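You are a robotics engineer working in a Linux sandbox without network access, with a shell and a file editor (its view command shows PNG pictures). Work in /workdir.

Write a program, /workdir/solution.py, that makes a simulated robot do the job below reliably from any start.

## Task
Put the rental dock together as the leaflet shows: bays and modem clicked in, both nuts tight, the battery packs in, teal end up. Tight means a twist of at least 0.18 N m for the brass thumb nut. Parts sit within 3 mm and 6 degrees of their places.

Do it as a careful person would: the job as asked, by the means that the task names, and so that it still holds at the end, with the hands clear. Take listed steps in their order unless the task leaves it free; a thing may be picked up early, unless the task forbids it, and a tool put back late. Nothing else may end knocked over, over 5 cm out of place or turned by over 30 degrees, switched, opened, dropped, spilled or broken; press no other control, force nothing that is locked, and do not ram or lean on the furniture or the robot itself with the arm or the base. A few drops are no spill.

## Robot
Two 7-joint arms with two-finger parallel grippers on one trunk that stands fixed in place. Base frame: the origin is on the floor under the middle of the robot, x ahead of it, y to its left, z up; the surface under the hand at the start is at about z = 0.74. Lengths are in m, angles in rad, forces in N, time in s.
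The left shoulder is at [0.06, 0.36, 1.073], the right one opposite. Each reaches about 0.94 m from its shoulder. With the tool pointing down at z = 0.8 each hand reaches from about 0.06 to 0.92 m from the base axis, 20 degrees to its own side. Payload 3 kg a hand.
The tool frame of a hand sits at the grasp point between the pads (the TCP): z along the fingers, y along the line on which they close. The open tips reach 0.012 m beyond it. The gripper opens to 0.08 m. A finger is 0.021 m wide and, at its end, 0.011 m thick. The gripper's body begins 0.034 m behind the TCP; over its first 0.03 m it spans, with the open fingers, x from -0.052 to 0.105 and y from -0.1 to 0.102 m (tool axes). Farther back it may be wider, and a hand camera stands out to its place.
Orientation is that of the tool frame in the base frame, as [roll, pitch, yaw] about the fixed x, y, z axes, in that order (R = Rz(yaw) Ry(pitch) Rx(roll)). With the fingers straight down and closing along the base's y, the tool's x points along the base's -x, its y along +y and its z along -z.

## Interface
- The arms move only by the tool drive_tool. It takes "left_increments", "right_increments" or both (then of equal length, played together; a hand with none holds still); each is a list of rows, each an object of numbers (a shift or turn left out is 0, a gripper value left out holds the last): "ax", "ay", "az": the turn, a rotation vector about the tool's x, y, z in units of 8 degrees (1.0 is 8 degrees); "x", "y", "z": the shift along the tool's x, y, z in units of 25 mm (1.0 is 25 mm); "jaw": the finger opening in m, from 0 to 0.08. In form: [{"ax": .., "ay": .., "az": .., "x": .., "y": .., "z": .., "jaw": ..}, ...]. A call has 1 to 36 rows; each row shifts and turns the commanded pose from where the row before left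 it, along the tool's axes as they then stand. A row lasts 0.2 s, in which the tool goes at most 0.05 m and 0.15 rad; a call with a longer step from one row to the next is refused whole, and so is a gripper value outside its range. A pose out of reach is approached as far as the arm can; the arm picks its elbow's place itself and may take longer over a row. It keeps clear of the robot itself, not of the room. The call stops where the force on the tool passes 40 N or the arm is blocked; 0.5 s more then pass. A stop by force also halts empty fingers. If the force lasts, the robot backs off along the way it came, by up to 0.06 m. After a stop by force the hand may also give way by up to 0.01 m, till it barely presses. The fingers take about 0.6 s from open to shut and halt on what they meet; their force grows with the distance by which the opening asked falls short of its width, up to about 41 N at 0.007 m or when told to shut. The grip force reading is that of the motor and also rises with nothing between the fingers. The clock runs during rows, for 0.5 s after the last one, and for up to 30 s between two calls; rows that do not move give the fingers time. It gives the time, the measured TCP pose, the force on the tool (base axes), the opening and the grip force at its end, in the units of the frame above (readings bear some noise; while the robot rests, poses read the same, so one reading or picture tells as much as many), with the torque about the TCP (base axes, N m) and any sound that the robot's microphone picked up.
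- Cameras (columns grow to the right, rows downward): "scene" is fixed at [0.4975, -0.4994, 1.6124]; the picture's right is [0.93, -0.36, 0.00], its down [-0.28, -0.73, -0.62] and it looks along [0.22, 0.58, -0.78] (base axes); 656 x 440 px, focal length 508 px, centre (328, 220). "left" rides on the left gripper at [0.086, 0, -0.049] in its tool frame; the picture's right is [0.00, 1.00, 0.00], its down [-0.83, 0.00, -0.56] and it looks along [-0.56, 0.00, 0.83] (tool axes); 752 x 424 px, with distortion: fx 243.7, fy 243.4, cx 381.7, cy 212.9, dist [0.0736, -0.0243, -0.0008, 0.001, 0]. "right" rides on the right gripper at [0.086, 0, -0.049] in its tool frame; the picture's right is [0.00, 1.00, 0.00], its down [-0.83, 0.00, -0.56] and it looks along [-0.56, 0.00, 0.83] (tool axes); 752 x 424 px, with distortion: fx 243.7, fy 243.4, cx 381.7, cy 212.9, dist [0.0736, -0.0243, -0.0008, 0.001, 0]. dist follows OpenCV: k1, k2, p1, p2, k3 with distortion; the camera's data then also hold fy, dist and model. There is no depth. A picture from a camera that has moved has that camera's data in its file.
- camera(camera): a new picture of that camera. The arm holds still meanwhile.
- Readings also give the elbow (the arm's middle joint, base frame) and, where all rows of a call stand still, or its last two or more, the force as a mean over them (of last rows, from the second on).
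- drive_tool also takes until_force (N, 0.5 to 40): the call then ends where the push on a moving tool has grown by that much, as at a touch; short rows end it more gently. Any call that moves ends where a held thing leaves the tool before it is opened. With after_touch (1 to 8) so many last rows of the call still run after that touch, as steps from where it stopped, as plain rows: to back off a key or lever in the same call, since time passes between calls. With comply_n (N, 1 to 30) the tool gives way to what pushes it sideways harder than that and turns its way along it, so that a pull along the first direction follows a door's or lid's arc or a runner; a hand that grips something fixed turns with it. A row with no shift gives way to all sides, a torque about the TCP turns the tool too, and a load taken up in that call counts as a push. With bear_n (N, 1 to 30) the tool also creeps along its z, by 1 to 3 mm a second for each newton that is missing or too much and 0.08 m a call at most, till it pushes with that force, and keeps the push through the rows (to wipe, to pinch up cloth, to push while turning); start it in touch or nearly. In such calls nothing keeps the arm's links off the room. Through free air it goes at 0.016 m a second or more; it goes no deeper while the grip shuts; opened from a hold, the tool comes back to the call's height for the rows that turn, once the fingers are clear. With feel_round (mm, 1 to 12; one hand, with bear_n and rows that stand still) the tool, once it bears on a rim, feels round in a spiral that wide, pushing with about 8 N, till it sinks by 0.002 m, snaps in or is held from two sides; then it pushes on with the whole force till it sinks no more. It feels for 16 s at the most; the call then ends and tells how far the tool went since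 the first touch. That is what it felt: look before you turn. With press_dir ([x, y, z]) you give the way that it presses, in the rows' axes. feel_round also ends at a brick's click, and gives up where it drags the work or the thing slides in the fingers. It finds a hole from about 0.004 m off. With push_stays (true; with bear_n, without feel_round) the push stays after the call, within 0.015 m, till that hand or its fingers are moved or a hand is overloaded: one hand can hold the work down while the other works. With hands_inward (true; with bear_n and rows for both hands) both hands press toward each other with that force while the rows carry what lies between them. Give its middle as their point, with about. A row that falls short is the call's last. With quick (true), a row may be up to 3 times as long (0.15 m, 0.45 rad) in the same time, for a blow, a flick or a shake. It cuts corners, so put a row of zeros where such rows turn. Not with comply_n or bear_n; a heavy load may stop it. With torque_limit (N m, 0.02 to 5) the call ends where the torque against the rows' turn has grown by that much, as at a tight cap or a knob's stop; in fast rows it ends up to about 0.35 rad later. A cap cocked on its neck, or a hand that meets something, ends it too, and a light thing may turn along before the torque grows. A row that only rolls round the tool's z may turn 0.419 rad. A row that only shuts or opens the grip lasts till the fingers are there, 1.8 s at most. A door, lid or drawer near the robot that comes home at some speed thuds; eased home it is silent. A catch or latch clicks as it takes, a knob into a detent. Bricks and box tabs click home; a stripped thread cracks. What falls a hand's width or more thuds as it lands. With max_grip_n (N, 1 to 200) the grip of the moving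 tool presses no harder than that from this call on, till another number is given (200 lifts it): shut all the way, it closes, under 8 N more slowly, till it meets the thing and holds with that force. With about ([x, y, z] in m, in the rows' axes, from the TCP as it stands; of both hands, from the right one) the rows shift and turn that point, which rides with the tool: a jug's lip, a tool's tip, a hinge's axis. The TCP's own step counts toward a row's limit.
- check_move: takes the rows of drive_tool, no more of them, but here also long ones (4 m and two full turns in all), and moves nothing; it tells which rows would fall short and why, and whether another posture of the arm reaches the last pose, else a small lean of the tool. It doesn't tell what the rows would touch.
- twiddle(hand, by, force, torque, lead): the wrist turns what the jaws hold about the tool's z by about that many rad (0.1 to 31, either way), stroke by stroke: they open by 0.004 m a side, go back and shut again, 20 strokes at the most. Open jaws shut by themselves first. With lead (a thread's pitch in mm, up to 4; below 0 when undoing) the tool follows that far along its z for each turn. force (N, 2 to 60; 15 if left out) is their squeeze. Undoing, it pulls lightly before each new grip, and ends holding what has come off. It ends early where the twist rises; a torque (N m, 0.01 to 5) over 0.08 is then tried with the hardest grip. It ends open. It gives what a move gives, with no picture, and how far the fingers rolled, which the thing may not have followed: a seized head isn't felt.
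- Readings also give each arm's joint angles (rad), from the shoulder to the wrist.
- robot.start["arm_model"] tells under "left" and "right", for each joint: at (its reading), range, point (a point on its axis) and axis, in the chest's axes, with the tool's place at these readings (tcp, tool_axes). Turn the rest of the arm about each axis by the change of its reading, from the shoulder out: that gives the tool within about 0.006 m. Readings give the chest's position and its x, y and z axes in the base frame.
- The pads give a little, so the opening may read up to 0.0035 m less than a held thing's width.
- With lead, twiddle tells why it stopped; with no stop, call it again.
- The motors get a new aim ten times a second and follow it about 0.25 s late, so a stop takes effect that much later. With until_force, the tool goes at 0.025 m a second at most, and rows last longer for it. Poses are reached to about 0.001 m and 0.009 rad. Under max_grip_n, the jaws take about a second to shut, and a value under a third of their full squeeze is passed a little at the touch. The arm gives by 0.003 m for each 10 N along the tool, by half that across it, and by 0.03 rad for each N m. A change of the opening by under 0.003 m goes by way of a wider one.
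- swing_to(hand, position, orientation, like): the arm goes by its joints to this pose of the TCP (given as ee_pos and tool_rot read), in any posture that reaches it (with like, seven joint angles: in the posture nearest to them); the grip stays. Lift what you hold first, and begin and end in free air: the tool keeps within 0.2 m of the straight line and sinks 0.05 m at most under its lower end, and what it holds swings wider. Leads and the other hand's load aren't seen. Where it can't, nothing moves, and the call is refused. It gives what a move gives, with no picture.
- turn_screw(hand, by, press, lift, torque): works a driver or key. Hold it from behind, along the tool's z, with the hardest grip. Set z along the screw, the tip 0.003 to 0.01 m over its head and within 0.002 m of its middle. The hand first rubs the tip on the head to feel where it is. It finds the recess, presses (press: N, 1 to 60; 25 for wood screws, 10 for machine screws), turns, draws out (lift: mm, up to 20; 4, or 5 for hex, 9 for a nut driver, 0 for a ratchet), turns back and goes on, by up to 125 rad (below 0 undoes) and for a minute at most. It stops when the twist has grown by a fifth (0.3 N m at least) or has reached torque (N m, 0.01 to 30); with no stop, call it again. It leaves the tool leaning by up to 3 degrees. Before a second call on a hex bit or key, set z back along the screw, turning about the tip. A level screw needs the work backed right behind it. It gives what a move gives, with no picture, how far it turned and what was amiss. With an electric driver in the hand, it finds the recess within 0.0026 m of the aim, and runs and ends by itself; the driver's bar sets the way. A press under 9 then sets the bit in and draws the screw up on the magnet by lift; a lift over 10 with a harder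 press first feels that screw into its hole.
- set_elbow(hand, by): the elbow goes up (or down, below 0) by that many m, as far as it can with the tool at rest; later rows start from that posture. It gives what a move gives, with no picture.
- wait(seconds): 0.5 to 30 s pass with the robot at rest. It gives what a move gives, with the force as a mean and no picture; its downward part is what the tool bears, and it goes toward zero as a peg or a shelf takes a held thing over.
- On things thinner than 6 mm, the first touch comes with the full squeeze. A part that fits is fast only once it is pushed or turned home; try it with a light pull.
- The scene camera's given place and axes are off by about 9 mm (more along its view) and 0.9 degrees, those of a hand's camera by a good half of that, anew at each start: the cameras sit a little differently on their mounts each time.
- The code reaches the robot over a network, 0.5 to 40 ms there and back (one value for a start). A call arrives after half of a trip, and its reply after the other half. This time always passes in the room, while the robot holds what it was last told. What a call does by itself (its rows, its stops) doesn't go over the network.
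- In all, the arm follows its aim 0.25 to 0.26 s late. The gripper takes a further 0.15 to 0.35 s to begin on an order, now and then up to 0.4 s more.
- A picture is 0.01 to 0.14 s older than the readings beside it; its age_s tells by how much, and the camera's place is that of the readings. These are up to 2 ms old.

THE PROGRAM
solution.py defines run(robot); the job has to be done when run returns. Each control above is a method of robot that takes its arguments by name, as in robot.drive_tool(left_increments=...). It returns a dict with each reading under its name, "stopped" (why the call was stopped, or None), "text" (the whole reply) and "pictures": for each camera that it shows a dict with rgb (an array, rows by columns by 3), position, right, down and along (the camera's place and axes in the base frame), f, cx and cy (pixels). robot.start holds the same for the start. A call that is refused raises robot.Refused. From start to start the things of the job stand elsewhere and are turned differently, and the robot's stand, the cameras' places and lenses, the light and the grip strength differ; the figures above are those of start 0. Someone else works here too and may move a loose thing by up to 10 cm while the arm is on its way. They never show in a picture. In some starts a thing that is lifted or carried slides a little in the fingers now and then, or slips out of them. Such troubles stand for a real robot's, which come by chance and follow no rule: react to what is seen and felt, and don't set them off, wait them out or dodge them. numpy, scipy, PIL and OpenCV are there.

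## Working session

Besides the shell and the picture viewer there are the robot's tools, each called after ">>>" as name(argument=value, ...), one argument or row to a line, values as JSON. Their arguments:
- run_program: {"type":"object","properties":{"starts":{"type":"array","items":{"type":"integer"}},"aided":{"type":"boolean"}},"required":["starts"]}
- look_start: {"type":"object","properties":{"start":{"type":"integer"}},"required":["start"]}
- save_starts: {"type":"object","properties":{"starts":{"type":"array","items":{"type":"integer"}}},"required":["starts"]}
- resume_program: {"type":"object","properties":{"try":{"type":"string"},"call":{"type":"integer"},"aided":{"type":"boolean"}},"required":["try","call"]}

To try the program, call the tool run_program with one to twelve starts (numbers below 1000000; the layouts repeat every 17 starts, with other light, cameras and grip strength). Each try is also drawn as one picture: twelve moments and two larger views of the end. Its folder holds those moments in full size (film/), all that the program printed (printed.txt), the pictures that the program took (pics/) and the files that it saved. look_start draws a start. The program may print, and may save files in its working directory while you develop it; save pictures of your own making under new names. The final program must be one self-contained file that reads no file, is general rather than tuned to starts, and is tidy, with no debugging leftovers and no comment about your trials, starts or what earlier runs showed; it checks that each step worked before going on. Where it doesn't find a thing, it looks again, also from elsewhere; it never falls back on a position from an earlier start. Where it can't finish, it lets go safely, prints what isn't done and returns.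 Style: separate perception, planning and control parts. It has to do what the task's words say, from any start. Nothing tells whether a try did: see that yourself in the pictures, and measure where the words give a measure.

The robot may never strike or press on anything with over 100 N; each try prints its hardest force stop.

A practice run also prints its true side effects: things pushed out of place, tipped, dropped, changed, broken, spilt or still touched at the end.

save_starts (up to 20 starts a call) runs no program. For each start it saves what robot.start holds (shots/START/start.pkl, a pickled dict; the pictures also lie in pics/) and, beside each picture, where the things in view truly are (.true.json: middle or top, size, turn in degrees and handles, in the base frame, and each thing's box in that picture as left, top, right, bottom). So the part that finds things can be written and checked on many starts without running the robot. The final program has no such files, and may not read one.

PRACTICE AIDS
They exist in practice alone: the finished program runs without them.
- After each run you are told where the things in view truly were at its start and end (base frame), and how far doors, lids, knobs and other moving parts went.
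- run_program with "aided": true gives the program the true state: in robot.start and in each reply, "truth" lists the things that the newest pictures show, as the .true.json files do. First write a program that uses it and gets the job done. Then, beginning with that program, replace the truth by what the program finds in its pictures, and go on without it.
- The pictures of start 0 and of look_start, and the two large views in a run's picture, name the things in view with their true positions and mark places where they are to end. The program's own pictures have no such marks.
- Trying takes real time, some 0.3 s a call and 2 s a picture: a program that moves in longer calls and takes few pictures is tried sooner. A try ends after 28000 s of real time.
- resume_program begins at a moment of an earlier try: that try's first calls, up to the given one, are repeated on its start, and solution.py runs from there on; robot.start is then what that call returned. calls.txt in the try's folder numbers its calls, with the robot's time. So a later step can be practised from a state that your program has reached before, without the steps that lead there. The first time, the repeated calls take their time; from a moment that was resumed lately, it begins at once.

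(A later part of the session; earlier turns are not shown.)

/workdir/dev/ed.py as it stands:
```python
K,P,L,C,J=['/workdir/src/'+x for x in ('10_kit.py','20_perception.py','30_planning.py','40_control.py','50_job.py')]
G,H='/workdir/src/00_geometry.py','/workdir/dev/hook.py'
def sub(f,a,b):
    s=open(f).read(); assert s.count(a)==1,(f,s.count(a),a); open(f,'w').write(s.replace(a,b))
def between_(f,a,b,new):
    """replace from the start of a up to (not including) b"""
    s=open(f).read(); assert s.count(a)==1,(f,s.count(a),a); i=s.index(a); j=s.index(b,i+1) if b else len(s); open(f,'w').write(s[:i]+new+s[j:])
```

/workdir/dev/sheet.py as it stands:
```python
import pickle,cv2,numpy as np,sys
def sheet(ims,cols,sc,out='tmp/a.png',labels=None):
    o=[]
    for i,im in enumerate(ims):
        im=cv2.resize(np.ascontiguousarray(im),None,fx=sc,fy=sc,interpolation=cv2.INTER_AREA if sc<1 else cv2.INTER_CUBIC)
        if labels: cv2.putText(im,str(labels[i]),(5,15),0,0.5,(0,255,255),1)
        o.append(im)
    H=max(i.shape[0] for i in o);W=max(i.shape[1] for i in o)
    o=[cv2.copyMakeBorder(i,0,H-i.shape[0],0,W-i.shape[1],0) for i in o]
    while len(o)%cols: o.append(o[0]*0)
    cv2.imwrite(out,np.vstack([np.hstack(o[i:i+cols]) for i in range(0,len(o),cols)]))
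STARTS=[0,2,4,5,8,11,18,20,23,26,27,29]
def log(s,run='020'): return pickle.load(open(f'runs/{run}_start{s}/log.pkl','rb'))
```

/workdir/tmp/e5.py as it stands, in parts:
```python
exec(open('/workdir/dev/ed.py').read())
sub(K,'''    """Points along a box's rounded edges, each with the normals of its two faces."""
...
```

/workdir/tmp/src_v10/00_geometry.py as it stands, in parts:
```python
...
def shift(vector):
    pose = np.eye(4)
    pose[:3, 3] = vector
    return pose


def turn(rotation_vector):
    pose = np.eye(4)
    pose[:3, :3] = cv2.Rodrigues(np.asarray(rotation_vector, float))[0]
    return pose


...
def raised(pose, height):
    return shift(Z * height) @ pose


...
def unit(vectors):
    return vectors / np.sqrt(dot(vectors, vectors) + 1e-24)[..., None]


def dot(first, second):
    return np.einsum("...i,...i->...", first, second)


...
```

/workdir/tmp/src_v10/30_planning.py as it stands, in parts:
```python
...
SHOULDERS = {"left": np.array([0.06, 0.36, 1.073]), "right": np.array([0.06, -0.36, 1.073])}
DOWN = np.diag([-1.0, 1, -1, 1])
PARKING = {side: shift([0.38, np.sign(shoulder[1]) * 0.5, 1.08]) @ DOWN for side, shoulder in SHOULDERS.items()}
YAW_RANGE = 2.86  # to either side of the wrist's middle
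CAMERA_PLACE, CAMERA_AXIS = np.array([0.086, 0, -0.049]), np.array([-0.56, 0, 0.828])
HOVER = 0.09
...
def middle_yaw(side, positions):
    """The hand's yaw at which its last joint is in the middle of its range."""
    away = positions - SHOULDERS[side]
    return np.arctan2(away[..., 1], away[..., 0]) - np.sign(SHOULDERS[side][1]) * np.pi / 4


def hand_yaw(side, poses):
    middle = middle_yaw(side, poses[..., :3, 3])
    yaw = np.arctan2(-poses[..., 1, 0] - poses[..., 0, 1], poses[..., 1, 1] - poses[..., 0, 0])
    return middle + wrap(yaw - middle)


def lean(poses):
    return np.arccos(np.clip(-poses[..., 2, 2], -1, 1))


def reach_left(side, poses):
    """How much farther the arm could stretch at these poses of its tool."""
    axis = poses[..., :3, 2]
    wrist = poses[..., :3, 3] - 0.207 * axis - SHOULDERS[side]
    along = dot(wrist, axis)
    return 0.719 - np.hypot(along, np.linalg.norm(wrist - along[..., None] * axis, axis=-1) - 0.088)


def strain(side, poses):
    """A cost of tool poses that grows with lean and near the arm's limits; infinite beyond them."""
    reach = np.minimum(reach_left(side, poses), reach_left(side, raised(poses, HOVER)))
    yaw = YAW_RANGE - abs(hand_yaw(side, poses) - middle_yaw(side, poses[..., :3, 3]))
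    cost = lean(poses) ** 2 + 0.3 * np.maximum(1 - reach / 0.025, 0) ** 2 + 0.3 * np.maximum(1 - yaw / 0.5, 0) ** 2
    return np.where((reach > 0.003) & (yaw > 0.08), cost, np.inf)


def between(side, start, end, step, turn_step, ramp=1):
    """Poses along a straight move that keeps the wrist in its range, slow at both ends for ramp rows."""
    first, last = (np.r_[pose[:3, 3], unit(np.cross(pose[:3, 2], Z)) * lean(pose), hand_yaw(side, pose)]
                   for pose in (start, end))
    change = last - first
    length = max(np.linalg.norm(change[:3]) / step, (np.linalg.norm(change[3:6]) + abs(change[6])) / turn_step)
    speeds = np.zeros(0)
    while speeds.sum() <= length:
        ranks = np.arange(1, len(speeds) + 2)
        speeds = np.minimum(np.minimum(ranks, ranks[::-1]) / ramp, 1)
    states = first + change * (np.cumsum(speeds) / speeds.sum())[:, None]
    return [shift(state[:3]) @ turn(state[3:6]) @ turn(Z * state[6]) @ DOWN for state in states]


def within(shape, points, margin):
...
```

```bash
cd /workdir && cat src/40_control.py
```

```text
# ======================================================================================
# Control: the arms.
# ======================================================================================

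NUT_OPENING, NUT_TWIST = 0.034, 0.35


class Trouble(Exception):
    """Something did not go as planned; places tell where to look for what has changed."""

    def __init__(self, message, *places):
        super().__init__(message)
        self.places = list(places)


class Slip(Trouble):
    """A part has left the fingers, through no fault of the plan."""


def rows_through(start, poses):
    """The rows of drive_tool that lead the tool from a pose through the others."""
    rows = []
    for before, after in zip([start, *poses], poses):
        step = np.r_[(inverse(before) @ after)[:3, 3] / 0.025, rotation_between(before, after) / np.radians(8)]
        rows.append(dict(zip(("x", "y", "z", "ax", "ay", "az"), map(float, step))))
    return rows


class Link:
    """The robot with its newest readings, and the number of clicks that it has heard."""

    def __init__(self, robot):
        self.robot, self.readings, self.clicks = robot, robot.start, 0

    def call(self, control, **arguments):
        try:
            self.readings = getattr(self.robot, control)(**arguments)
        except self.robot.Refused as refusal:
            raise Trouble(f"the robot refused {control}: {refusal}") from refusal
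        self.clicks += any("snap" in line for line in self.readings["text"].splitlines() if "heard" in line)
        return self.readings


class Arm:
    """One arm. While it carries a thing, hold is the thing's pose in the tool frame."""

    MOST_ROWS = 36

    def __init__(self, link, side):
        self.link, self.side, self.camera = link, side, Camera()
        self.load = self.hold = self.width = None

    def reading(self, name):
        return np.array(self.link.readings[f"{self.side}_{name}"])

    @property
    def pose(self):
        pose = shift(self.reading("ee_pos"))
        pose[:3, :3] = Rotation.from_euler("xyz", self.reading("tool_rot")).as_matrix()
        return pose

    @property
    def opening(self):
        return float(self.reading("width"))

    @property
    def holds_something(self):
        return self.load is not None and self.opening > self.width / 3

    def drive(self, rows, **options):
        """Plays rows; returns why they were stopped, if they were."""
        for first in range(0, len(rows), self.MOST_ROWS):
            reply = self.link.call("drive_tool", **{f"{self.side}_increments": rows[first:first + self.MOST_ROWS]},
                                   **options)
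            self._mind_load()
            if reply["stopped"]:
                return reply["stopped"]
        return None

    def _mind_load(self):
        if self.load:
            self.load.pose = self.pose @ self.hold
            if not self.holds_something:
                raise Slip(f"the {self.load.shape.name} slipped out of the fingers", self.load.middle)

    def _path(self, corners, step, turn_step, ramp):
        return [pose for start, end in zip([self.pose, *corners], corners) if not np.allclose(start, end)
                for pose in between(self.side, start, end, step, turn_step, ramp)]

    def can_follow(self, *legs):
        """Whether all these lists of corners are ways, and in reach one after the other."""
        if not all(len(leg) for leg in legs):
            return False
        rows = rows_through(self.pose, self._path([corner for leg in legs for corner in leg], 0.3, 1.0, 1)) or [{}]
        try:
            reply = self.link.robot.check_move(**{f"{self.side}_increments": rows})
        except self.link.robot.Refused:
            return False
        return "every row is in reach" in reply["text"]

    def glide(self, *corners, step=0.04):
        """Moves through free air in straight lines."""
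        stopped = self.drive(rows_through(self.pose, self._path(corners, step, 0.14, 3)))
        if stopped or np.linalg.norm((self.pose - corners[-1])[:3, 3]) > 0.012:
            raise Trouble(f"the {self.side} arm did not get where it was sent ({stopped})")

    def rise(self, height):
        """Draws the hand back and goes up to a height, as far as the arm can."""
        clear = backed_off(self.pose, 0.03)
        self.drive(rows_through(self.pose, self._path([clear, lifted_clear(self.side, clear, height)], 0.015, 0.1, 3)))

    def swing(self, pose):
        """Goes by the joints to a pose high up, in a posture like that of the start."""
        self.link.call("swing_to", hand=self.side, position=pose[:3, 3].tolist(),
                       orientation=Rotation.from_matrix(pose[:3, :3]).as_euler("xyz").tolist(),
                       like=list(self.link.robot.start[f"{self.side}_joint angles"]))

    def align(self, pose, point=(0, 0, 0), tolerance=0.25 * MM):
        """Comes to a pose in free air so that a point of the tool frame is exactly in its place."""
        for _ in range(4):
            miss = apply(pose, point) - apply(self.pose, point)
            angle = np.linalg.norm(rotation_between(self.pose, pose))
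            if np.linalg.norm(miss[:2]) < tolerance and abs(miss[2]) < MM and angle < 0.012:
                return
            if self.feel(pose, 6, 5 * MM, 0.1):
                raise Trouble(f"the {self.side} hand touched something where it should be free", self.pose[:3, 3])

    def feel(self, pose, force, step=MM, turn_step=0.02):
        """Moves to a pose unless the push grows by force on the way; returns whether it did."""
        return bool(self.drive(rows_through(self.pose, self._path([pose], step, turn_step, 1)), until_force=force))

    def feel_round(self, force):
        """Searches in a small spiral for the opening under the held part, and presses it in."""
        self.drive([{}] * 2, bear_n=force, feel_round=4, press_dir=(-self.pose[2, :3]).tolist())

    def wedge(self):
        """Turns the held card in its slot till it touches both walls, so that it cannot lean."""
        axis = shift(self.load.middle)
        poses = [axis @ turn(Z * angle) @ inverse(axis) @ self.pose for angle in np.linspace(0.003, 0.07, 22)]
        self.drive(rows_through(self.pose, poses), torque_limit=0.12)

    def grip(self, opening):
        self.drive([{"jaw": float(opening)}])

    def take(self, thing, grasp):
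        """Shuts the fingers on a thing that lies between them."""
        self.grip(0)
        self.link.call("wait", seconds=0.5)
        if not max(grasp.width - 4.5 * MM, 0.3 * MM) < self.opening < grasp.width + 1.5 * MM:
            raise Trouble(f"the fingers did not close well on the {thing.shape.name}", thing.middle)
        meant = thing.pose @ grasp.pose
        miss = np.r_[(inverse(self.pose) @ meant)[:3, 3], rotation_between(self.pose, meant)] * (1, 0, 1, 0, 1, 0)
        self.load, self.hold, self.width = thing, nudge(miss) @ inverse(grasp.pose), grasp.width

    def release(self):
        """Lets go in two stages, so as not to jolt the thing, and draws the hand back."""
        self.load = None
        for gap in (0.4 * MM, 2.2 * MM):
            self.grip(opening_for(self.width, gap))
        self.glide(backed_off(self.pose, 0.04), step=0.015)

    @property
    def twist(self):
        """The torque with which something resists a clockwise turn about the vertical."""
        return self.reading("ft_torque")[2]

    def screw(self, stroke, height):
        """Turns the nut between the open fingers down its thread, stroke by stroke; returns the twist reached."""
        back, seated = [], False
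        for _ in range(int(1.6 * THREAD_LENGTH / THREAD_LEAD / STROKE_STEP / (len(stroke) - 1)) + 2):
            self.drive(back + [{"jaw": 0.0}])
            poses = [raised(pose, max(height - THREAD_LEAD * STROKE_STEP * k, 0)) for k, pose in enumerate(stroke)]
            if not seated:
                seated = bool(self.drive(rows_through(self.pose, poses[1:]), torque_limit=0.1))
            while seated and self.twist < NUT_TWIST and hand_yaw(self.side, self.pose) > hand_yaw(self.side, poses[-1]):
                axis = shift(apply(poses[0], Z * 6 * MM))
                self.drive(rows_through(self.pose, [axis @ turn(Z * -0.05) @ inverse(axis) @ self.pose]))
            if self.twist >= NUT_TWIST:
                break
            turned = hand_yaw(self.side, poses[0]) - hand_yaw(self.side, self.pose)
            height, seated = max(height - THREAD_LEAD * turned, 0), False
            passed = [raised(pose, height) for pose in stroke[:int(abs(turned) / STROKE_STEP) + 1]]
            back = [{"jaw": NUT_OPENING}] + rows_through(self.pose, passed[::-1])
        return self.twist

    def view(self, picture):
        return View(picture, self.camera, [Thing(finger_shape(self.opening, 1.5), self.pose)])

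    def look(self):
        """A picture, taken once the arm has come to rest."""
        for _ in range(4):
            before = self.pose
            self.link.call("wait", seconds=0.5)
            if abs(self.pose - before)[:3, 3].max() < 0.35 * MM and abs(self.pose - before).max() < 0.003:
                break
        self._mind_load()
        return self.view(self.link.robot.camera(camera=self.side)["pictures"][self.side])
```

```bash
cd /workdir && cat src/50_job.py
```

```text
# ======================================================================================
# The job.
# ======================================================================================

# Views as (target's place and height in millimetres from the case, the hand's yaw, the camera's slant).
# Yaws are those of the left hand; the right hand mirrors them.
RING = [((23, 19, 30), 0.7, 0.3), ((30, 0, 30), 0, 0.75), ((19, -23, 30), -0.9, 0.2),
        ((0, -30, 30), -1.6, 0.65), ((-26, -15, 30), -2.6, 0.45)]
ZONES = {
    "left": [((80, 300, 10), -1.3, 0.5), ((-60, 120, 10), -0.5, 0.15), ((190, 220, 10), 0, 0.6),
             ((30, 280, 10), 0.6, 0.45)],
    "right": [((200, 0, 10), -1.3, 0.5), ((-70, -60, 10), -0.3, 0.15), ((70, -250, 50), 0.5, 0.5)],
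}
CLOSE_UPS = [(0.5, 0.25), (-0.7, 0.5), (-2.0, 0.35)]
ATTEMPTS = 12
TOLERANCE = 2.4 * MM


class Job:
    def __init__(self, robot):
        self.link, self.world = Link(robot), World()
        self.arms = {side: Arm(self.link, side) for side in SHOULDERS}
        self.done, self.clicked = [], []
        self.shunned = []  # tool poses that have failed in the present step
        self.suspects = []  # places where something may have changed
        self.hunts = 0

    # ---- Getting about -----------------------------------------------------------------

    def is_parked(self, side):
        return abs(self.arms[side].pose - PARKING[side]).max() < 0.03

    def park(self, side):
        arm = self.arms[side]
        if not self.is_parked(side):
            corners = self.way(arm, PARKING[side])
            if arm.can_follow(corners):
                arm.glide(*corners)
            else:
                arm.rise(PARKING[side][2, 3])
                arm.swing(PARKING[side])

    def use(self, side):
        """That arm, with the other one out of its way."""
        self.park("left" if side == "right" else "right")
        return self.arms[side]

    def way(self, arm, pose):
        return route(self.world, arm.side, arm.pose, pose, arm.load, arm.hold)

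    def travel(self, arm, pose):
        """Goes up, across and down to a pose; once things have gone astray, it feels its way down."""
        corners = self.way(arm, pose)
        if not corners:
            raise Trouble(f"there is no free way for the {arm.side} arm")
        arm.glide(*corners[:-1 if self.hunts else None])
        if self.hunts and arm.feel(pose, 6, 5 * MM, 0.1):
            raise Trouble(f"the {arm.side} hand touched something on its way down", pose[:3, 3])

    # ---- Looking -----------------------------------------------------------------------

    def look_from(self, side, sights):
        """Pictures of (target, yaw, slant) sights by one hand, leaving out those that it cannot reach."""
        arm, views = self.use(side), []
        arm.grip(WIDEST)
        for target, yaw, slant in sights:
            yaw *= np.sign(SHOULDERS[side][1])
            corners = self.way(arm, viewpoint(side, np.array(target), yaw, slant, 0.23))
            if arm.can_follow(corners):
                arm.glide(*corners)
                views.append(arm.look())
        return views

    def on_board(self, sights):
        return [(apply(self.world.board.pose, np.array(place) * MM), yaw, slant) for place, yaw, slant in sights]

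    def find_case(self, attempt):
        world = self.world
        views = [] if attempt else [arm.view(self.link.robot.start["pictures"][side])
                                    for side, arm in self.arms.items()]
        for side, y in (("left", 0.12 - 0.06 * attempt), ("right", -0.12)):
            views += self.look_from(side, [((0.68, y, 0.86), -0.5 * attempt, 0.35)])
            if world.spot_case(views):
                return views
        raise Trouble("the case is nowhere to be seen")

    def survey(self):
        """Finds the case, calibrates the hand cameras on it and finds all parts."""
        for attempt in range(3):
            wide, ring = self.find_case(attempt), []
            for side in SHOULDERS:
                ring += self.look_from(side, self.on_board(RING))
                wide += self.look_from(side, self.on_board(ZONES[side]))
            if self.world.calibrate(ring, wide):
                self.world.expect_in_stands()
                self.world.take_stock(wide + ring[1::2])
                return
        raise Trouble("the pictures of the case do not fit together")

    def hunt(self):
        """Finds anew what lies where there was trouble, then looks all over the board until nothing is missing.

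        Each hunt looks from elsewhere."""
        world, views, rounds, veer = self.world, [], [], 0.5 * np.sin(2.4 * self.hunts)
        self.hunts += 1
        while self.suspects:
            place = np.r_[self.suspects[0][:2], BOARD_LEVEL]
            self.suspects = [other for other in self.suspects if np.linalg.norm((other - place)[:2]) > 0.03]
            for thing in [thing for thing in world.loose if np.linalg.norm((thing.middle - place)[:2]) < 0.035]:
                world.forget(thing)
            side = min(SHOULDERS, key=lambda side: np.linalg.norm(place - SHOULDERS[side]))
            rounds.append((side, [(place, *angles) for angles in CLOSE_UPS]))
        for side, sights in rounds + [(side, self.on_board(ZONES[side] + RING[::2])) for side in SHOULDERS]:
            views += self.look_from(side, [(target, yaw + veer, slant) for target, yaw, slant in sights])
            if views:
                world.take_stock(views)
            if not world.missing():
                return

    def check_load(self, arm, views):
        """Sees how the part sits in the fingers; its weight may pivot it the more, the farther out it hangs."""
        frame = hanging(arm.pose)
        lever = abs(apply(inverse(frame), arm.load.middle)[0])
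        seen = self.world.follow(arm.load, views, (SLIDING + np.r_[0, 0, 0, 0, lever, 0], PIVOTING), frame)
        arm.hold = inverse(arm.pose) @ arm.load.pose
        return seen

    def check_dock(self, views):
        if not self.world.follow(self.world.case, views):
            raise Trouble("the dock is not where it was", self.world.case.middle)

    # ---- Handling ----------------------------------------------------------------------

    @contextmanager
    def shunning(self, pose):
        """Makes later plans avoid a tool pose if there is trouble on the way to it."""
        try:
            yield
        except Trouble as trouble:
            self.shunned += [] if isinstance(trouble, Slip) else [pose]
            raise

    def first_feasible(self, transfers):
        """The first of the transfers that its arm can carry out, if any."""
        refused = {side: [] for side in SHOULDERS}
        for transfer in transfers:
            side, thing, grasp = transfer[:3]
            pick, place = ends = np.array([thing.pose, transfer.goal]) @ grasp.pose
            if np.any(resembling(ends, refused[side])):
                continue
            arm = self.use(side)
            fetch = self.way(arm, backed_off(pick, HOVER)), [pick]
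            if arm.can_follow(*fetch, route(self.world, side, pick, place, thing, inverse(grasp.pose))):
                return transfer
            refused[side].append(place if arm.can_follow(*fetch) else pick)
            self.shunned.append(refused[side][-1])
        return None

    def choose(self, step):
        """The best transfer toward a step; what lies on the dock goes first, and a neighbour in the way is moved."""
        world = self.world
        hand_costs = np.array([0.1 * self.is_parked(side) for side in SHOULDERS])
        things = [thing for thing in world.loose if thing.shape is step.part]
        strays = [thing for thing in world.loose if world.on_dock(thing)]
        neighbours = [other for other in world.loose if other.shape not in STANDS and other.shape is not step.part
                      and any(np.linalg.norm(other.middle - thing.middle) < 0.13 for thing in things)]
        for movers, goal in (([thing for thing in strays if thing not in things], None),
                             ([thing for thing in strays if thing in things], world.goal(step)),
                             ([thing for thing in things if thing not in strays], world.goal(step)),
                             (neighbours, None)):
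            transfer = self.first_feasible(plans(world, movers, goal, hand_costs, self.shunned))
            if transfer:
                return transfer
        raise Trouble(f"no hand can get at a {step.part.name}", *(thing.middle for thing in things[:1]))

    def approach(self, arm, thing, tool):
        """Brings the hand to just above a pose in a thing's frame, looking twice whether all is as planned."""
        world, planned, views = self.world, thing.pose @ tool, []
        self.travel(arm, backed_off(planned, HOVER))
        for height in (0.03, 0.027):
            views.append(arm.look())
            near = [other for other in world.loose if np.linalg.norm(other.middle - thing.middle) < 0.15]
            if not world.follow(thing, views) or len(views) == 1 and world.drop_absent(views, near):
                raise Trouble(f"something has changed round the {thing.shape.name}", thing.middle)
            if abs(thing.pose @ tool - planned)[:3, 3].max() > 6 * MM:
                raise Trouble(f"the {thing.shape.name} has moved", thing.middle)
            arm.align(backed_off(thing.pose @ tool, height), tolerance=0.6 * MM)

    def pick(self, arm, transfer):
        """Takes a thing and lifts it. Fingers that are to end just above the ground feel for it."""
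        thing, grasp = transfer.thing, transfer.grasp
        arm.grip(transfer.opening)
        self.approach(arm, thing, grasp.pose)
        pose = thing.pose @ grasp.pose
        with self.shunning(pose):
            skims = apply(pose, finger_points(transfer.opening))[:, 2].min() < thing.bottom + 1.5 * MM
            touched = arm.feel(backed_off(pose, 4 * MM * skims), 4, 2.5 * MM)
            if touched or skims and arm.feel(backed_off(pose, -2 * MM), 2.5, 0.5 * MM):
                if np.linalg.norm((arm.pose - pose)[:3, 3]) > 2.5 * MM:
                    raise Trouble(f"the hand touched something on its way to the {thing.shape.name}", thing.middle)
                arm.glide(backed_off(arm.pose, 0.5 * MM))
            arm.take(thing, grasp)
            if arm.feel(raised(pose, 0.04), 7, 5 * MM) or not self.check_load(arm, [arm.look()]):
                arm.feel(pose, 10, 2 * MM)
                arm.release()
                raise Trouble(f"the {thing.shape.name} does not come up with the hand as it should", thing.middle)

    def lower(self, arm, base, goal, entry, inside, push=0):
        """Lowers the held part to a goal on the board or the case, and presses it home if it is to click.

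        It meets the first rim at the height entry and is past all rims below the height inside."""
        place, clicks = inverse(base.pose) @ goal, self.link.clicks

        def above(height):
            return raised(base.pose @ place, height) @ inverse(arm.hold)

        def height():
            return arm.pose[2, 3] - above(0)[2, 3]

        def check():
            views = [arm.look()]
            self.check_load(arm, views)
            if base is self.world.case:
                self.check_dock(views)

        with self.shunning(above(0)):
            self.travel(arm, above(entry + 0.025))
            for _ in range(3):
                check()
                arm.align(above(entry + 9 * MM), arm.hold[:3, 3], 0.6 * MM)
                check()
                arm.align(above(entry + 4 * MM), arm.hold[:3, 3])
                arm.feel(above(-3 * MM), 4)
                for _ in range(2):
                    if height() > inside:
                        arm.feel_round(max(push, 8))
                if push and height() < inside:
                    arm.feel(raised(arm.pose, -0.015), push)
                if self.link.clicks > clicks if push else height() < inside:
                    return
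                arm.glide(raised(arm.pose, entry + 0.02 - height()), step=0.01)
            raise Trouble(f"the {arm.load.shape.name} does not go into its place", goal[:3, 3])

    def set_down(self, arm, goal):
        """Puts the held part on the board or into a stand."""
        thing, bare = arm.load, Terrain([self.world.board])
        rim = -bare.gaps(apply(goal, thing.shape.skin), bare.wide).min()
        self.lower(arm, self.world.board, goal, max(rim, 0), 12 * MM)
        arm.release()
        thing.pose = goal

    def insert(self, arm, step, goal):
        """Puts the held part into its place in the dock and looks how it sits."""
        thing = arm.load
        self.lower(arm, self.world.case, goal, step.entry, step.inside, step.push)
        if step.push:
            self.clicked.append(step.name)
        if step.part is SIGN:
            arm.wedge()
        arm.release()
        thing.pose = raised(thing.pose, (goal - thing.pose)[2, 3] * (step.part is not NUT))
        self.inspect(arm, thing)

    def inspect(self, arm, thing):
        """Fits a part in the dock to a new picture."""
        views = [arm.look()]
        self.check_dock(views)
        if not self.world.follow(thing, views, [SEATED * (1, 1, 4 if thing.shape is NUT else 1, 1, 1, 1)], thing.pose):
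            raise Trouble(f"the {thing.shape.name} is not seen in its place", thing.middle)

    def tighten(self, step):
        """Runs a nut that sits on its stud down and twists it tight."""
        world, nut = self.world, self.world.built[step.name]
        height = np.clip(nut.pose[2, 3] - world.goal(step)[2, 3], 0, THREAD_LENGTH)
        for side, stroke in strokes(world.terrain(nut), world.goal(step), NUT_OPENING):
            arm = self.use(side)
            corners = self.way(arm, raised(stroke[0], height + 0.025))
            if arm.can_follow(corners, stroke[::4], stroke[-1:]):
                break
        else:
            raise Trouble(f"no hand can turn {step.name}")
        arm.grip(NUT_OPENING)
        self.travel(arm, corners[-1])
        seat = world.goal(step)
        self.check_dock([arm.look()])
        stroke = shift((world.goal(step) - seat)[:3, 3]) @ stroke
        arm.align(raised(stroke[0], height + 0.022))
        if arm.feel(raised(stroke[0], height), 5, 2.5 * MM):
            raise Trouble(f"the hand touched something on its way to {step.name}", nut.middle)
        twist = arm.screw(stroke, height)
        arm.grip(NUT_OPENING)
        arm.glide(raised(arm.pose, 0.04), step=0.015)
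        nut.pose = world.goal(step)
        self.inspect(arm, nut)
        if twist < NUT_TWIST or nut.pose[2, 3] > world.goal(step)[2, 3] + 2 * MM:
            raise Trouble(f"{step.name} is not tight", nut.middle)

    # ---- The steps ---------------------------------------------------------------------

    def is_placed(self, step):
        """Whether a step's part sits in its place; one that has clicked in is taken as it is."""
        if step.push and step.name not in self.clicked:
            return False
        return self.world.adopt(step, TOLERANCE * (3 if step.push else 1.5 if step.part is NUT else 1))

    def advance(self, step):
        """Works toward a step by one transfer; tells whether the step is done."""
        for other in STEPS:
            if other.part is step.part and other.name not in self.done:
                self.is_placed(other)
        if not self.is_placed(step):
            if step.name in self.clicked:
                raise Trouble(f"the {step.name} has clicked but is not seen in its place", self.world.goal(step)[:3, 3])
            transfer = self.choose(step)
            arm = self.arms[transfer.side]
            self.pick(arm, transfer)
            if transfer.final:
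                self.insert(arm, step, transfer.goal)
            else:
                self.set_down(arm, transfer.goal)
            return False
        if step.part is NUT:
            self.tighten(step)
        return True

    def let_go(self, arm):
        """Lowers what a hand still holds till it touches, lets go of it and takes the hand up."""
        if arm.holds_something:
            arm.feel(raised(arm.pose, -0.2), 3, 3 * MM)
            arm.release()
        arm.load = None
        if arm.pose[2, 3] < 0.93:
            arm.grip(opening_for(arm.opening, 2.2 * MM))
            arm.rise(0.94)

    def free_hands(self):
        """Puts down what a hand still holds; what was last in a hand has to be found anew."""
        for arm in self.arms.values():
            thing = arm.load
            if arm.holds_something:
                grasp = Grasp(inverse(arm.hold), arm.width, 0)
                for goal in set_downs(self.world, arm.side, thing, grasp, self.shunned):
                    if arm.can_follow(self.way(arm, goal @ grasp.pose)):
                        self.set_down(arm, goal)
                        break
            self.let_go(arm)
            if thing:
                self.suspects.append(thing.middle)

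    def carry_out(self, step):
        """Works at a step until it is done, looking round anew after each trouble."""
        troubled, self.shunned = False, []
        for _ in range(ATTEMPTS):
            try:
                if troubled or self.world.missing():
                    self.free_hands()
                    self.hunt()
                    troubled = False
                if self.advance(step):
                    return
            except Trouble as trouble:
                print(f"{step.name}: {trouble}")
                troubled = True
                self.suspects += trouble.places
                self.world.doubt(step)
        raise Trouble(f"the {step.name} could not be fitted")

    def review(self):
        """Looks at the finished dock from all round and puts right what sits in it loosely and has shifted."""
        world = self.world
        views = self.look_from("right", self.on_board(RING[::2]))
        self.check_dock(views)
        steps = [step for step in STEPS if step.host]
        for step in steps:
            world.doubt(step)
            if not world.follow(world.loose[-1], views, [SEATED], world.loose[-1].pose):
                world.loose.pop()
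            if not self.is_placed(step):
                self.done.remove(step.name)

    def work(self):
        self.survey()
        for first_pass in (True, False):
            for step in STEPS:
                if step.name not in self.done:
                    self.carry_out(step)
                    self.done.append(step.name)
            if first_pass:
                self.review()

    def leave(self):
        for arm in self.arms.values():
            self.let_go(arm)
        for side in SHOULDERS:
            self.park(side)


def run(robot):
    job = Job(robot)
    for stage in (job.work, job.free_hands, job.leave):
        try:
            stage()
        except Trouble as trouble:
            print(f"Stopped: {trouble}")
    undone = [step.name for step in STEPS if step.name not in job.done]
    print("Not done: " + ", ".join(undone) if undone else "The dock is put together.")
```

```bash
cd /workdir && ls -t dev | head -20; ls -t tmp | head -20; cat dev/hook.py; cat dev/drop.py; cat dev/p1.py dev/p3.py; grep -l "0.2116" dev/* tmp/*.py 2>/dev/null
```

```text
n1.py
drop.py
hook.py
s3.py
s2.py
c1.py
f3.py
f2.py
f1.py
k2.py
k1.py
see.py
prof.py
c9.py
reg.py
r3.py
r2.py
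cases.py
r1.py
col.py
s2.txt
s2.pkl
src_v10
a.png
t.py
probe.py
nutpix.npy
f2.pkl
f58.txt
src_v9
e5.py
src_v8
e4.py
e3.py
e2.py
e1.py
px.pkl
r2.pkl
cases.pkl
src_v7

# ---------------- dev hook ----------------
import pickle as _pk, time as _tm, traceback as _tb, base64 as _b64
_S=dict(calls=0,pics=0,truth=[],job=None,log=[],views={},follows=[],states=[],t0=_tm.time())
_SH={'case':CASE,'cover':COVER,'bay':BAY,'modem':MODEM,'nut':NUT,'sign':SIGN,'pack':PACK,'board':BOARD}
_NM={v:k for k,v in _SH.items()}
def _log(*a):
    j=_S['job']; _S['log'].append('%4d %5.0f '%(_S['calls'],j.link.readings['clock'] if j else 0)+' '.join(str(x) for x in a))
def _f(v,n=1): return '('+' '.join('%.*f'%(n,x) for x in v)+')'
def _err(t):
    nm={'modem':'plug'}.get(_NM[t.shape],_NM[t.shape]); c=[x for x in _S['truth'] if x['name'].endswith(nm)]
    if not c: return ''
    x=min(c,key=lambda x:np.linalg.norm(np.array(x['centre'])-t.middle))
    dy=0 if t.shape.round else np.degrees(wrap(heading(t.pose)-np.radians(x['yaw']+90),np.pi if t.shape.half_turn else 2*np.pi))
    return 'err%s y%.0f tilt%.1f/%s'%(_f((t.middle-x['centre'])*1e3),dy,np.degrees(tilt(t.pose)),x['tilt'])
class _Robot:
    def __init__(s,r): s.r=r; s.start=r.start; s.Refused=r.Refused
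    def __getattr__(s,n):
        def f(**k):
            try: rep=getattr(s.r,n)(**k)
            except s.r.Refused as e: _log('REFUSED',n,e); raise
            _S['calls']+=1
            if n=='camera': _S['pics']+=1; _S['truth']=rep.get('truth',[])
            elif n=='check_move':
                if 'every row is in' not in rep['text']: _log('check',rep['text'][:200])
            else:
                h='left' if 'left_increments' in k else 'right'; heard=[l for l in rep['text'].split('\n') if 'heard' in l]
                if 'feel_round' in k: _log('   FEEL',[l for l in rep['text'].split('\n') if not l.startswith(('left_','right_','chest','clock'))])
                if rep['stopped'] or heard or k.get('until_force',6) not in (6,7) or 'bear_n' in k or k.get('torque_limit')==0.12: _log('  ',n[:5],h[0],' '.join('%s=%s'%(a[:5],b) for a,b in k.items() if 'incr' not in a and a!='press_dir'),_f(rep[h+'_ee_pos'],4),'F',_f(rep[h+'_wrist_force']),'T%.2f'%rep[h+'_ft_torque'][2],'w',rep[h+'_width'],(rep['stopped'] or '')[:130].replace('stopped in ','').split(';')[0].replace(' (left hand)','').replace(' (right hand)','').replace('the force on the tool changed by as much as was asked','touch'),*heard)
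            return rep
        return f
def _wrap(cls,name,before=None,after=None):
    g=getattr(cls,name)
    def f(self,*a,**k):
        c=before(self,*a,**k) if before else None
        try: r=g(self,*a,**k)
        except Trouble as e:
            if not getattr(e,'seen',0): _log('TROUBLE in',name,e); e.seen=1
            raise
        if after: after(self,r,c,*a,**k)
        return r
    setattr(cls,name,f)
def _snap(w): return dict(board=w.board.pose,case=w.case.pose,loose=[(_NM[t.shape],t.pose) for t in w.loose],built={k:(_NM[t.shape],t.pose) for k,t in w.built.items()})
def _view(s,v,c,pic):
    v.id=len(_S['views']); v.tool=s.pose
    _S['views'][v.id]=dict(side=s.side,pic=_S['pics'],data={k:x for k,x in pic.items() if k!='rgb'},tool=s.pose,opening=s.opening,gain=s.camera.gain,truth=_S['truth'])
_wrap(Arm,'view',after=_view)
def _fb(w,t,views,spread=None,frame=None,near=None): return dict(world=_snap(w),index=w.around().index(t),views=[v.id for v in views],spread=spread,frame=frame,before=t.pose,calls=_S['calls'])
def _fa(w,r,c,t,views,spread=None,frame=None,near=None):
    c.update(ok=r,after=t.pose); _S['follows'].append(c); g=[t,*w.built.values()] if t is w.case else [t]
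    a=agreement(g,views,[o for o in w.around() if o not in g]); m=t.shape.middle
    _log('   follow#%d'%(len(_S['follows'])-1),_NM[t.shape],'held' if frame is not None else '','ok' if r else 'LOST','%.2f/%d'%(a[0]/max(a[1],1),a[1]),'d',_f((apply(t.pose,m)-apply(c['before'],m))*1e3),_f(np.degrees(rotation_between(c['before'],t.pose))),_err(t))
_wrap(World,'follow',_fb,_fa)
def _sa(w,r,c,views):
    _S['follows'].append(dict(stock=True,world=c[1],views=[v.id for v in views]))
    _log('stock#%d'%(len(_S['follows'])-1),len(views),'views %.0fs'%(_tm.time()-c[0]),'missing',[p.name for p in w.missing()])
    tr=_S['truth']; _S['truth']=[x for v in views for x in _S['views'][v.id]['truth']]
    for t in [w.case]+w.loose:
        if t not in c[2]: _log('      ',_NM[t.shape],_f(t.middle,3),'%.2f'%share([t],views,w.around(t)),_err(t))
    _S['truth']=tr
_wrap(World,'take_stock',lambda w,v:(_tm.time(),_snap(w),list(w.loose)),_sa)
_wrap(World,'spot_case',lambda *a:_tm.time(),lambda w,r,c,v:_log('spot',r,r and _err(w.case),'%.0fs'%(_tm.time()-c)))
_wrap(World,'calibrate',None,lambda w,r,c,v,v2:_log('calib',r,_err(w.case),_f([share([w.case],[x for x in v if x.camera is a.camera],[]) for a in _S['job'].arms.values()],2)))
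def _adv(j,step,*a):
    _S['step']=step
    _S['states'].append(dict(calls=_S['calls'],step=step.name,world=_snap(j.world),mounts={h:(a.camera.mount,a.camera.gain) for h,a in j.arms.items()},done=list(j.done))); _log('==',step.name,'state',len(_S['states'])-1,'real %.0f'%(_tm.time()-_S['t0']))
_wrap(Job,'advance',_adv)
def _ch(j,t,c,step):
    a,b=t.thing.pose@t.grasp.pose,t.goal@t.grasp.pose; _log('plan',t.side,t.thing.shape.name,'direct' if t.final else 'RELAY to '+_f(t.goal[:3,3],3)+' t%.0f'%np.degrees(tilt(t.goal)),'from',_f(t.thing.middle,3),'t%.0f w%.0f o%.0f lean %.1f/%.1f yaw %.1f/%.1f'%(np.degrees(tilt(t.thing.pose)),t.grasp.width*1e3,t.opening*1e3,lean(a),lean(b),hand_yaw(t.side,a),hand_yaw(t.side,b)),'cost %.2f %.0fs'%(t.grasp.cost,_tm.time()-c))
_wrap(Job,'choose',lambda *a:_tm.time(),_ch)
_wrap(Job,'inspect',None,lambda j,r,c,a,t:_log('   inspect',_f((t.middle-apply(j.world.goal(_S['step']),t.shape.middle))*1e3),'tilt %.1f'%np.degrees(tilt(t.pose))))
_wrap(Arm,'take',None,lambda a,r,c,*x:_log('   took',a.opening,a.reading('grasp_force')))
_wrap(Arm,'screw',lambda a,s,h:_log('   screw',a.side,len(s),'lean %.1f h %.1f'%(lean(s[0]),h*1e3)),lambda a,r,c,*x:_log('   twist',r))
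_MOST=14
def _hb(j):
    _log('hunt',*[_f(p,3) for p in j.suspects])
    if j.hunts>=_MOST: raise RuntimeError('too many hunts')
_wrap(Job,'hunt',_hb)
for _n in ('approach','pick','lower','insert','set_down','tighten','free_hands','survey','review','leave'): _wrap(Job,_n)
_wrap(Job,'__init__',None,lambda j,r,c,robot:_S.update(job=j))
def _restore(w,s):
    w.board=Thing(BOARD,s['board']); w.case=Thing(CASE,s['case']); w.loose=[Thing(_SH[n],p) for n,p in s['loose']]; w.built={k:Thing(_SH[n],p) for k,(n,p) in s['built'].items()}
_run=run
_RESUME=None; _STOP=None
def run(robot):
    global STEPS
    if _RESUME:
        st=_pk.loads(_b64.b64decode(_RESUME)); STEPS=[s for s in STEPS if s.name not in st['done']]; _S['calls']=st['calls']
        def survey(j):
            _restore(j.world,st['world'])
            for h,a in j.arms.items(): a.camera.mount,a.camera.gain=st['mounts'][h]
        Job.survey=survey
    if _STOP: Job.review=lambda j:None
    if _STOP: STEPS=STEPS[:[s.name for s in STEPS].index(_STOP)+1]
    try: _run(_Robot(robot))
    except Exception: _log(_tb.format_exc()); raise
    finally:
        _log('end real %.0f'%(_tm.time()-_S['t0']))
        open('dev.txt','w').write('\n'.join(_S['log'])+'\n')
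        _pk.dump(dict(views=_S['views'],follows=_S['follows'],states=_S['states'],mounts={h:a.camera.mount for h,a in _S['job'].arms.items()}),open('dev.pkl','wb'))

# ---- injected drops (practice only) ----
_D=dict(left=None,rng=None,count={})
_PROB={'bay':0.6,'modem':0.9,'cover':0.9,'nut':0.7,'sign':0.9,'pack':0.7}
_take,_drive=Arm.take,Arm.drive
def _t(a,thing,grasp):
    _take(a,thing,grasp)
    if _D['rng'] is None: _D['rng']=np.random.default_rng(int(np.asarray(a.link.robot.start['pictures']['scene']['rgb'],float).sum())%100000+_SEED)
    n=_S['step'].name; _D['left']=None
    if n not in _D['count'] and _D['rng'].random()<_PROB[thing.shape.name]: _D['left']=int(_D['rng'].integers(5,34))
    _D['count'][n]=1
def _d(a,rows,**o):
    if a.load and _D['left'] is not None:
        lift=o.get('until_force')==7
        k=0 if o and not lift else _D['left']
        if k<len(rows) and k<36:
            _D['left']=None; rows=[dict(r) for r in rows[:min(k+3,36)]]
            if o and not lift: rows=[{}]
            rows[k]['jaw']=float(min(a.opening+0.006,0.08)); _log('INJECT drop at row',k,'of',len(rows),'lift' if lift else 'hover' if o else 'travel',_f(a.load.middle,3))
            _drive(a,rows+[{}]*(len(rows)<2),**o); return _drive(a,[{'jaw':0.0}])
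        _D['left']-=len(rows)
    return _drive(a,rows,**o)
Arm.take,Arm.drive=_t,_d
Job.tighten=lambda j,step:None
_co=Job.carry_out
def _c(j,step):
    try: _co(j,step)
    except Trouble as e:
        _log('GAVE UP',step.name)
        if step.part in (BAY,COVER): raise
        j.free_hands()
        bad=[t for t in j.world.loose if t.shape is step.part and tilt(t.pose)>0.2]
        KIT[step.part]-=(step.part in j.world.missing())
Job.carry_out=_c
Job.review=lambda j:None
_SEED=0
_MOST=18
exec(open('dev/lib.py').read())
def solve(w,step,side='left',verbose=True,most=5):
    line=''
    for k in range(most):
        t0=time.time(); things=[t for t in w.loose if t.shape is step.part]
        if not things: return line+'|%s n/a'%step.name,side,False
        t=next(plans(w,things,w.goal(step),np.array([0.1*(h!=side) for h in SHOULDERS]),[]),None)
        if t is None: return line+'|%s NONE'%step.name,side,False
        side=t.side; pk,pl=t.thing.pose@t.grasp.pose,t.goal@t.grasp.pose
        line+='|%s %s w%.0f%s l%.1f/%.1f c%.1f'%(step.name[:3] if t.final else 'RELAY(%.2f %.2f t%.0f)'%(*t.goal[:2,3],np.degrees(tilt(t.goal))),side[0],t.grasp.width*1e3,'n' if t.opening<min(t.grasp.width+7e-3,0.079) else '',lean(pk),lean(pl),t.grasp.cost)
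        if time.time()-t0>3: line+=' %.0fs'%(time.time()-t0)
        t.thing.pose=t.goal
        if t.final:
            w.loose.remove(t.thing); w.built[step.name]=t.thing
            return line,side,True
    return line+' LOOP',side,False
if __name__=='__main__':
    print(len(HAND_POINTS),len(FINGER_POINTS))
    for p in HOLDS:
        t0=time.time(); print(p.name,len(grasps_of(p).pose),'%.1fs'%(time.time()-t0),end='; ')
    print()
    for s in [int(a) for a in sys.argv[1:]]:
        w=true_world(s); side='left'; line=''; t0=time.time()
        for step in STEPS:
            l,side,ok=solve(w,step,side); line+=l
        print(s,line.replace(' l0.0/0.0','').replace(' c0.0',''),'%.0fs'%(time.time()-t0))
# random fallen poses: can the planner recover?
__name__='x'; exec(open('dev/p1.py').read())
rng=np.random.default_rng(int(sys.argv[1]))
for name,stance in (('bay 3',ON_SIDE),('bay 3',ON_BACK),('bay 3',turn(X*np.pi)),('modem',ON_BACK),('modem',ON_SIDE),('modem',turn(X*np.pi)),('nut 2',turn(X*np.pi)),('nut 2',ON_BACK),('sign',ON_BACK),('sign',ON_BACK),('pack 2',ON_SIDE),('pack 3',ON_SIDE),('pack 3',ON_BACK),('pack 1',ON_SIDE)):
    w=true_world(int(rng.choice([0,1,6,7,9,10,11,13,16])))
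    for step in STEPS:
        t=[t for t in w.loose if t.shape is step.part][0]; w.loose.remove(t)
        if step.name==name: break
        t.pose=w.goal(step); w.built[step.name]=t
    rest=[o for o in w.loose if o.shape is t.shape]; T=w.terrain()
    while True:
        t.pose=w.board.pose@at((rng.uniform(-110,200),rng.uniform(-300,300)))@turn(Z*rng.uniform(0,7))@stance@shift(-t.shape.middle); t.pose=raised(t.pose,0.748-t.bottom)
        if T.gaps(apply(t.pose,t.shape.skin),T.exact).min()>-1e-4 and T.under(apply(t.pose,t.shape.skin),T.exact).min()>0.747: break
    w.loose.append(t); _p=plans
    plans=lambda w,things,*a:_p(w,[t],*a)
    t0=time.time(); print(name,vec(inverse(w.board.pose)@shift(t.middle))[:3].round(),solve(w,step)[0],flush=True); plans=_p
```

```bash
cd /workdir && export OMP_NUM_THREADS=1 OPENBLAS_NUM_THREADS=1; python - <<'E'
exec(open('dev/ed.py').read())
between_(L,'def reach_left(side, poses):','def between(side','''def reach_left(side, poses):
    """How much farther the arm could stretch at these poses of its tool."""
    axis = poses[..., :3, 2]
    flange = poses[..., :3, 3] - 0.207 * axis - SHOULDERS[side]
    along = dot(flange, axis)
    return UPPER_ARM + FOREARM - np.hypot(along, np.linalg.norm(flange - along[..., None] * axis, axis=-1) - WRIST_OFFSET)


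def wrist_bend(side, poses):
    """About how far the tool points down from the line of the forearm, with the elbow up."""
    axis = poses[..., :3, 2]
    flange = poses[..., :3, 3] - 0.207 * axis - SHOULDERS[side]
    dip = np.arctan2(-axis[..., 2], dot(axis, unit(flange * (1, 1, 0))))
    out = np.linalg.norm(flange[..., :2], axis=-1) - WRIST_OFFSET * np.sin(dip)
    down = WRIST_OFFSET * np.cos(dip) - flange[..., 2]
    span = np.hypot(out, down)
    corner = np.arccos(np.clip((span ** 2 + FOREARM ** 2 - UPPER_ARM ** 2) / (2 * span * FOREARM), -1, 1))
    return dip - np.arctan2(down, out) - corner - 0.21


def strain(side, poses):
    """A cost of tool poses that grows with lean and near the arm's limits; infinite beyond them."""
    reach = np.minimum(reach_left(side, poses), reach_left(side, raised(poses, HOVER)))
    yaw = YAW_RANGE - abs(hand_yaw(side, poses) - middle_yaw(side, poses[..., :3, 3]))
    cost = lean(poses) ** 2 + 0.3 * np.maximum(1 - reach / 0.025, 0) ** 2 + 0.3 * np.maximum(1 - yaw / 0.5, 0) ** 2
    cost += np.clip((-0.25 - wrist_bend(side, poses)) / 0.3, 0, 1.4) ** 2
    return np.where((reach > 0.003) & (yaw > 0.08), cost, np.inf)


''')
sub(L,'''YAW_RANGE = 2.86''','''UPPER_ARM, FOREARM, WRIST_OFFSET = 0.3265, 0.3925, 0.088
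YAW_RANGE = 2.86''')
E
python - <<'E'
exec(open('/workdir/dev/lib.py').read())
print(wrist_bend('left',shift([0.55,0.3074,1.0268])@DOWN),wrist_bend('right',shift([0.5428,-0.1167,1.0996])@DOWN))
for x in (0.5,0.6,0.7,0.8):
    print(x,[round(float(wrist_bend('left',shift([x,0.2,0.77])@turn(-Y*l)@DOWN)),2) for l in (0,0.4,0.8,1.0,1.25)])
E
cat tmp/probe.py | head -40; ls runs | tail -5; cat tmp/s2.txt
```

```text
0.9346693396935919 1.1414424604059716
0.5 [0.26, -0.35, -0.97, -1.25, -1.56]
0.6 [0.43, -0.17, -0.77, -1.05, -1.35]
0.7 [0.63, 0.02, -0.57, -0.84, -1.13]
0.8 [0.9, 0.24, -0.34, -0.6, -0.88]

def run(robot):
    link=Link(robot); a=Arm(link,'left')
    def show(tag):
        r=link.readings; print(tag,r['left_ee_pos'],r['left_tool_rot'],'q',r['left_joint angles'],'elbow',r['left_elbow'],'F',r['left_wrist_force'],[l for l in r['text'].split('\n') if not l.startswith(('left_','right_','chest','clock'))])
    link.call('wait',seconds=0.5); show('start'); p=a.pose
    goal=p.copy(); goal[2,3]-=0.025
    print(robot.check_move(left_increments=rows_through(p,[goal]))['text'])
    a.feel(goal,4,2.5*MM); show('feel'); print('miss',(a.pose-goal)[:3,3])
    a.drive(rows_through(a.pose,[goal])); show('plain'); print('miss',(a.pose-goal)[:3,3])
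    try: link.call('set_elbow',hand='left',by=0.1); show('elbow up')
    except Trouble as e: print(e)
    a.feel(goal,4,2.5*MM); show('feel'); print('miss',(a.pose-goal)[:3,3])
030_start64
030_start65
030_start66
030_start67
031_start65
Traceback (most recent call last):
  File "/workdir/dev/s2.py", line 28, in <module>
    R=Run(name); seen=[]
  File "<string>", line 163, in __init__
FileNotFoundError: [Errno 2] No such file or directory: '/workdir/runs/031_start65/dev.pkl'
```

```bash
cd /workdir && export OMP_NUM_THREADS=1 OPENBLAS_NUM_THREADS=1; cat runs/031_start65/printed.txt | cut -c1-420; rm -rf runs/031_start65/pics; (nohup python dev/s2.py > tmp/s2.txt 2>&1 &); df -h /workdir | tail -1
```

```text
start [0.6143, 0.2089, 0.8019] [-3.068, -0.759, -0.056] q [1.037, 0.826, -0.71, 2.405, -0.047, -0.578, -2.447] elbow [0.2473, 0.1529, 1.2414] F [-1.1, -0.1, 0.4] []
left hand would fall short: row 1 (row 1: joint 6 at its end (1 is at the shoulder); short by 0.02 m and 0.0 rad; another posture of the arm reaches the last pose)
feel [0.6145, 0.2083, 0.7969] [-3.058, -0.756, -0.063] q [1.054, 0.85, -0.728, 2.396, -0.066, -0.574, -2.414] elbow [0.247, 0.1464, 1.233] F [0.8, -0.7, 0.3] ['left hand out of reach, approached as far as the arm can: row 4 (row 4: joint 6 at its end (1 is at the shoulder); short by 0.004 m and 0.0 rad)', "left joints allow a turn about the tool's z of: [1.222, -4.887]"]
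miss [ 0.0002 -0.0006  0.02  ]
plain [0.6144, 0.2083, 0.7939] [-3.058, -0.756, -0.063] q [1.051, 0.86, -0.724, 2.393, -0.063, -0.579, -2.41] elbow [0.2452, 0.1455, 1.2347] F [-0.5, 0.2, 0.4] ['left hand out of reach, approached as far as the arm can: row 1 (row 1: joint 6 at its end (1 is at the shoulder); short by 0.016 m and 0.017 rad)', "left joints allow a turn about the tool's z of: [1.222, -4.887]"]
miss [ 1.0e-04 -6.0e-04  1.7e-02]
elbow up [0.6148, 0.2082, 0.7939] [-3.06, -0.751, -0.056] q [0.998, 0.824, -0.653, 2.391, 0.024, -0.567, -2.524] elbow [0.2514, 0.1527, 1.2433] F [0.5, -0.3, 0.3] ['left hand out of reach, approached as far as the arm can: row 1']
feel [0.6147, 0.2092, 0.7922] [-3.06, -0.751, -0.056] q [0.995, 0.829, -0.651, 2.389, 0.023, -0.572, -2.52] elbow [0.2541, 0.154, 1.2381] F [1.2, -0.5, -1.2] ['left hand out of reach, approached as far as the arm can: row 2 (row 2: joint 6 at its end (1 is at the shoulder); short by 0.003 m and 0.0 rad)', "left joints allow a turn about the tool's z of: [1.396, -4.887]"]
miss [0.0004 0.0003 0.0153]
/dev/vda        252G  3.4G   78G   5% /
```

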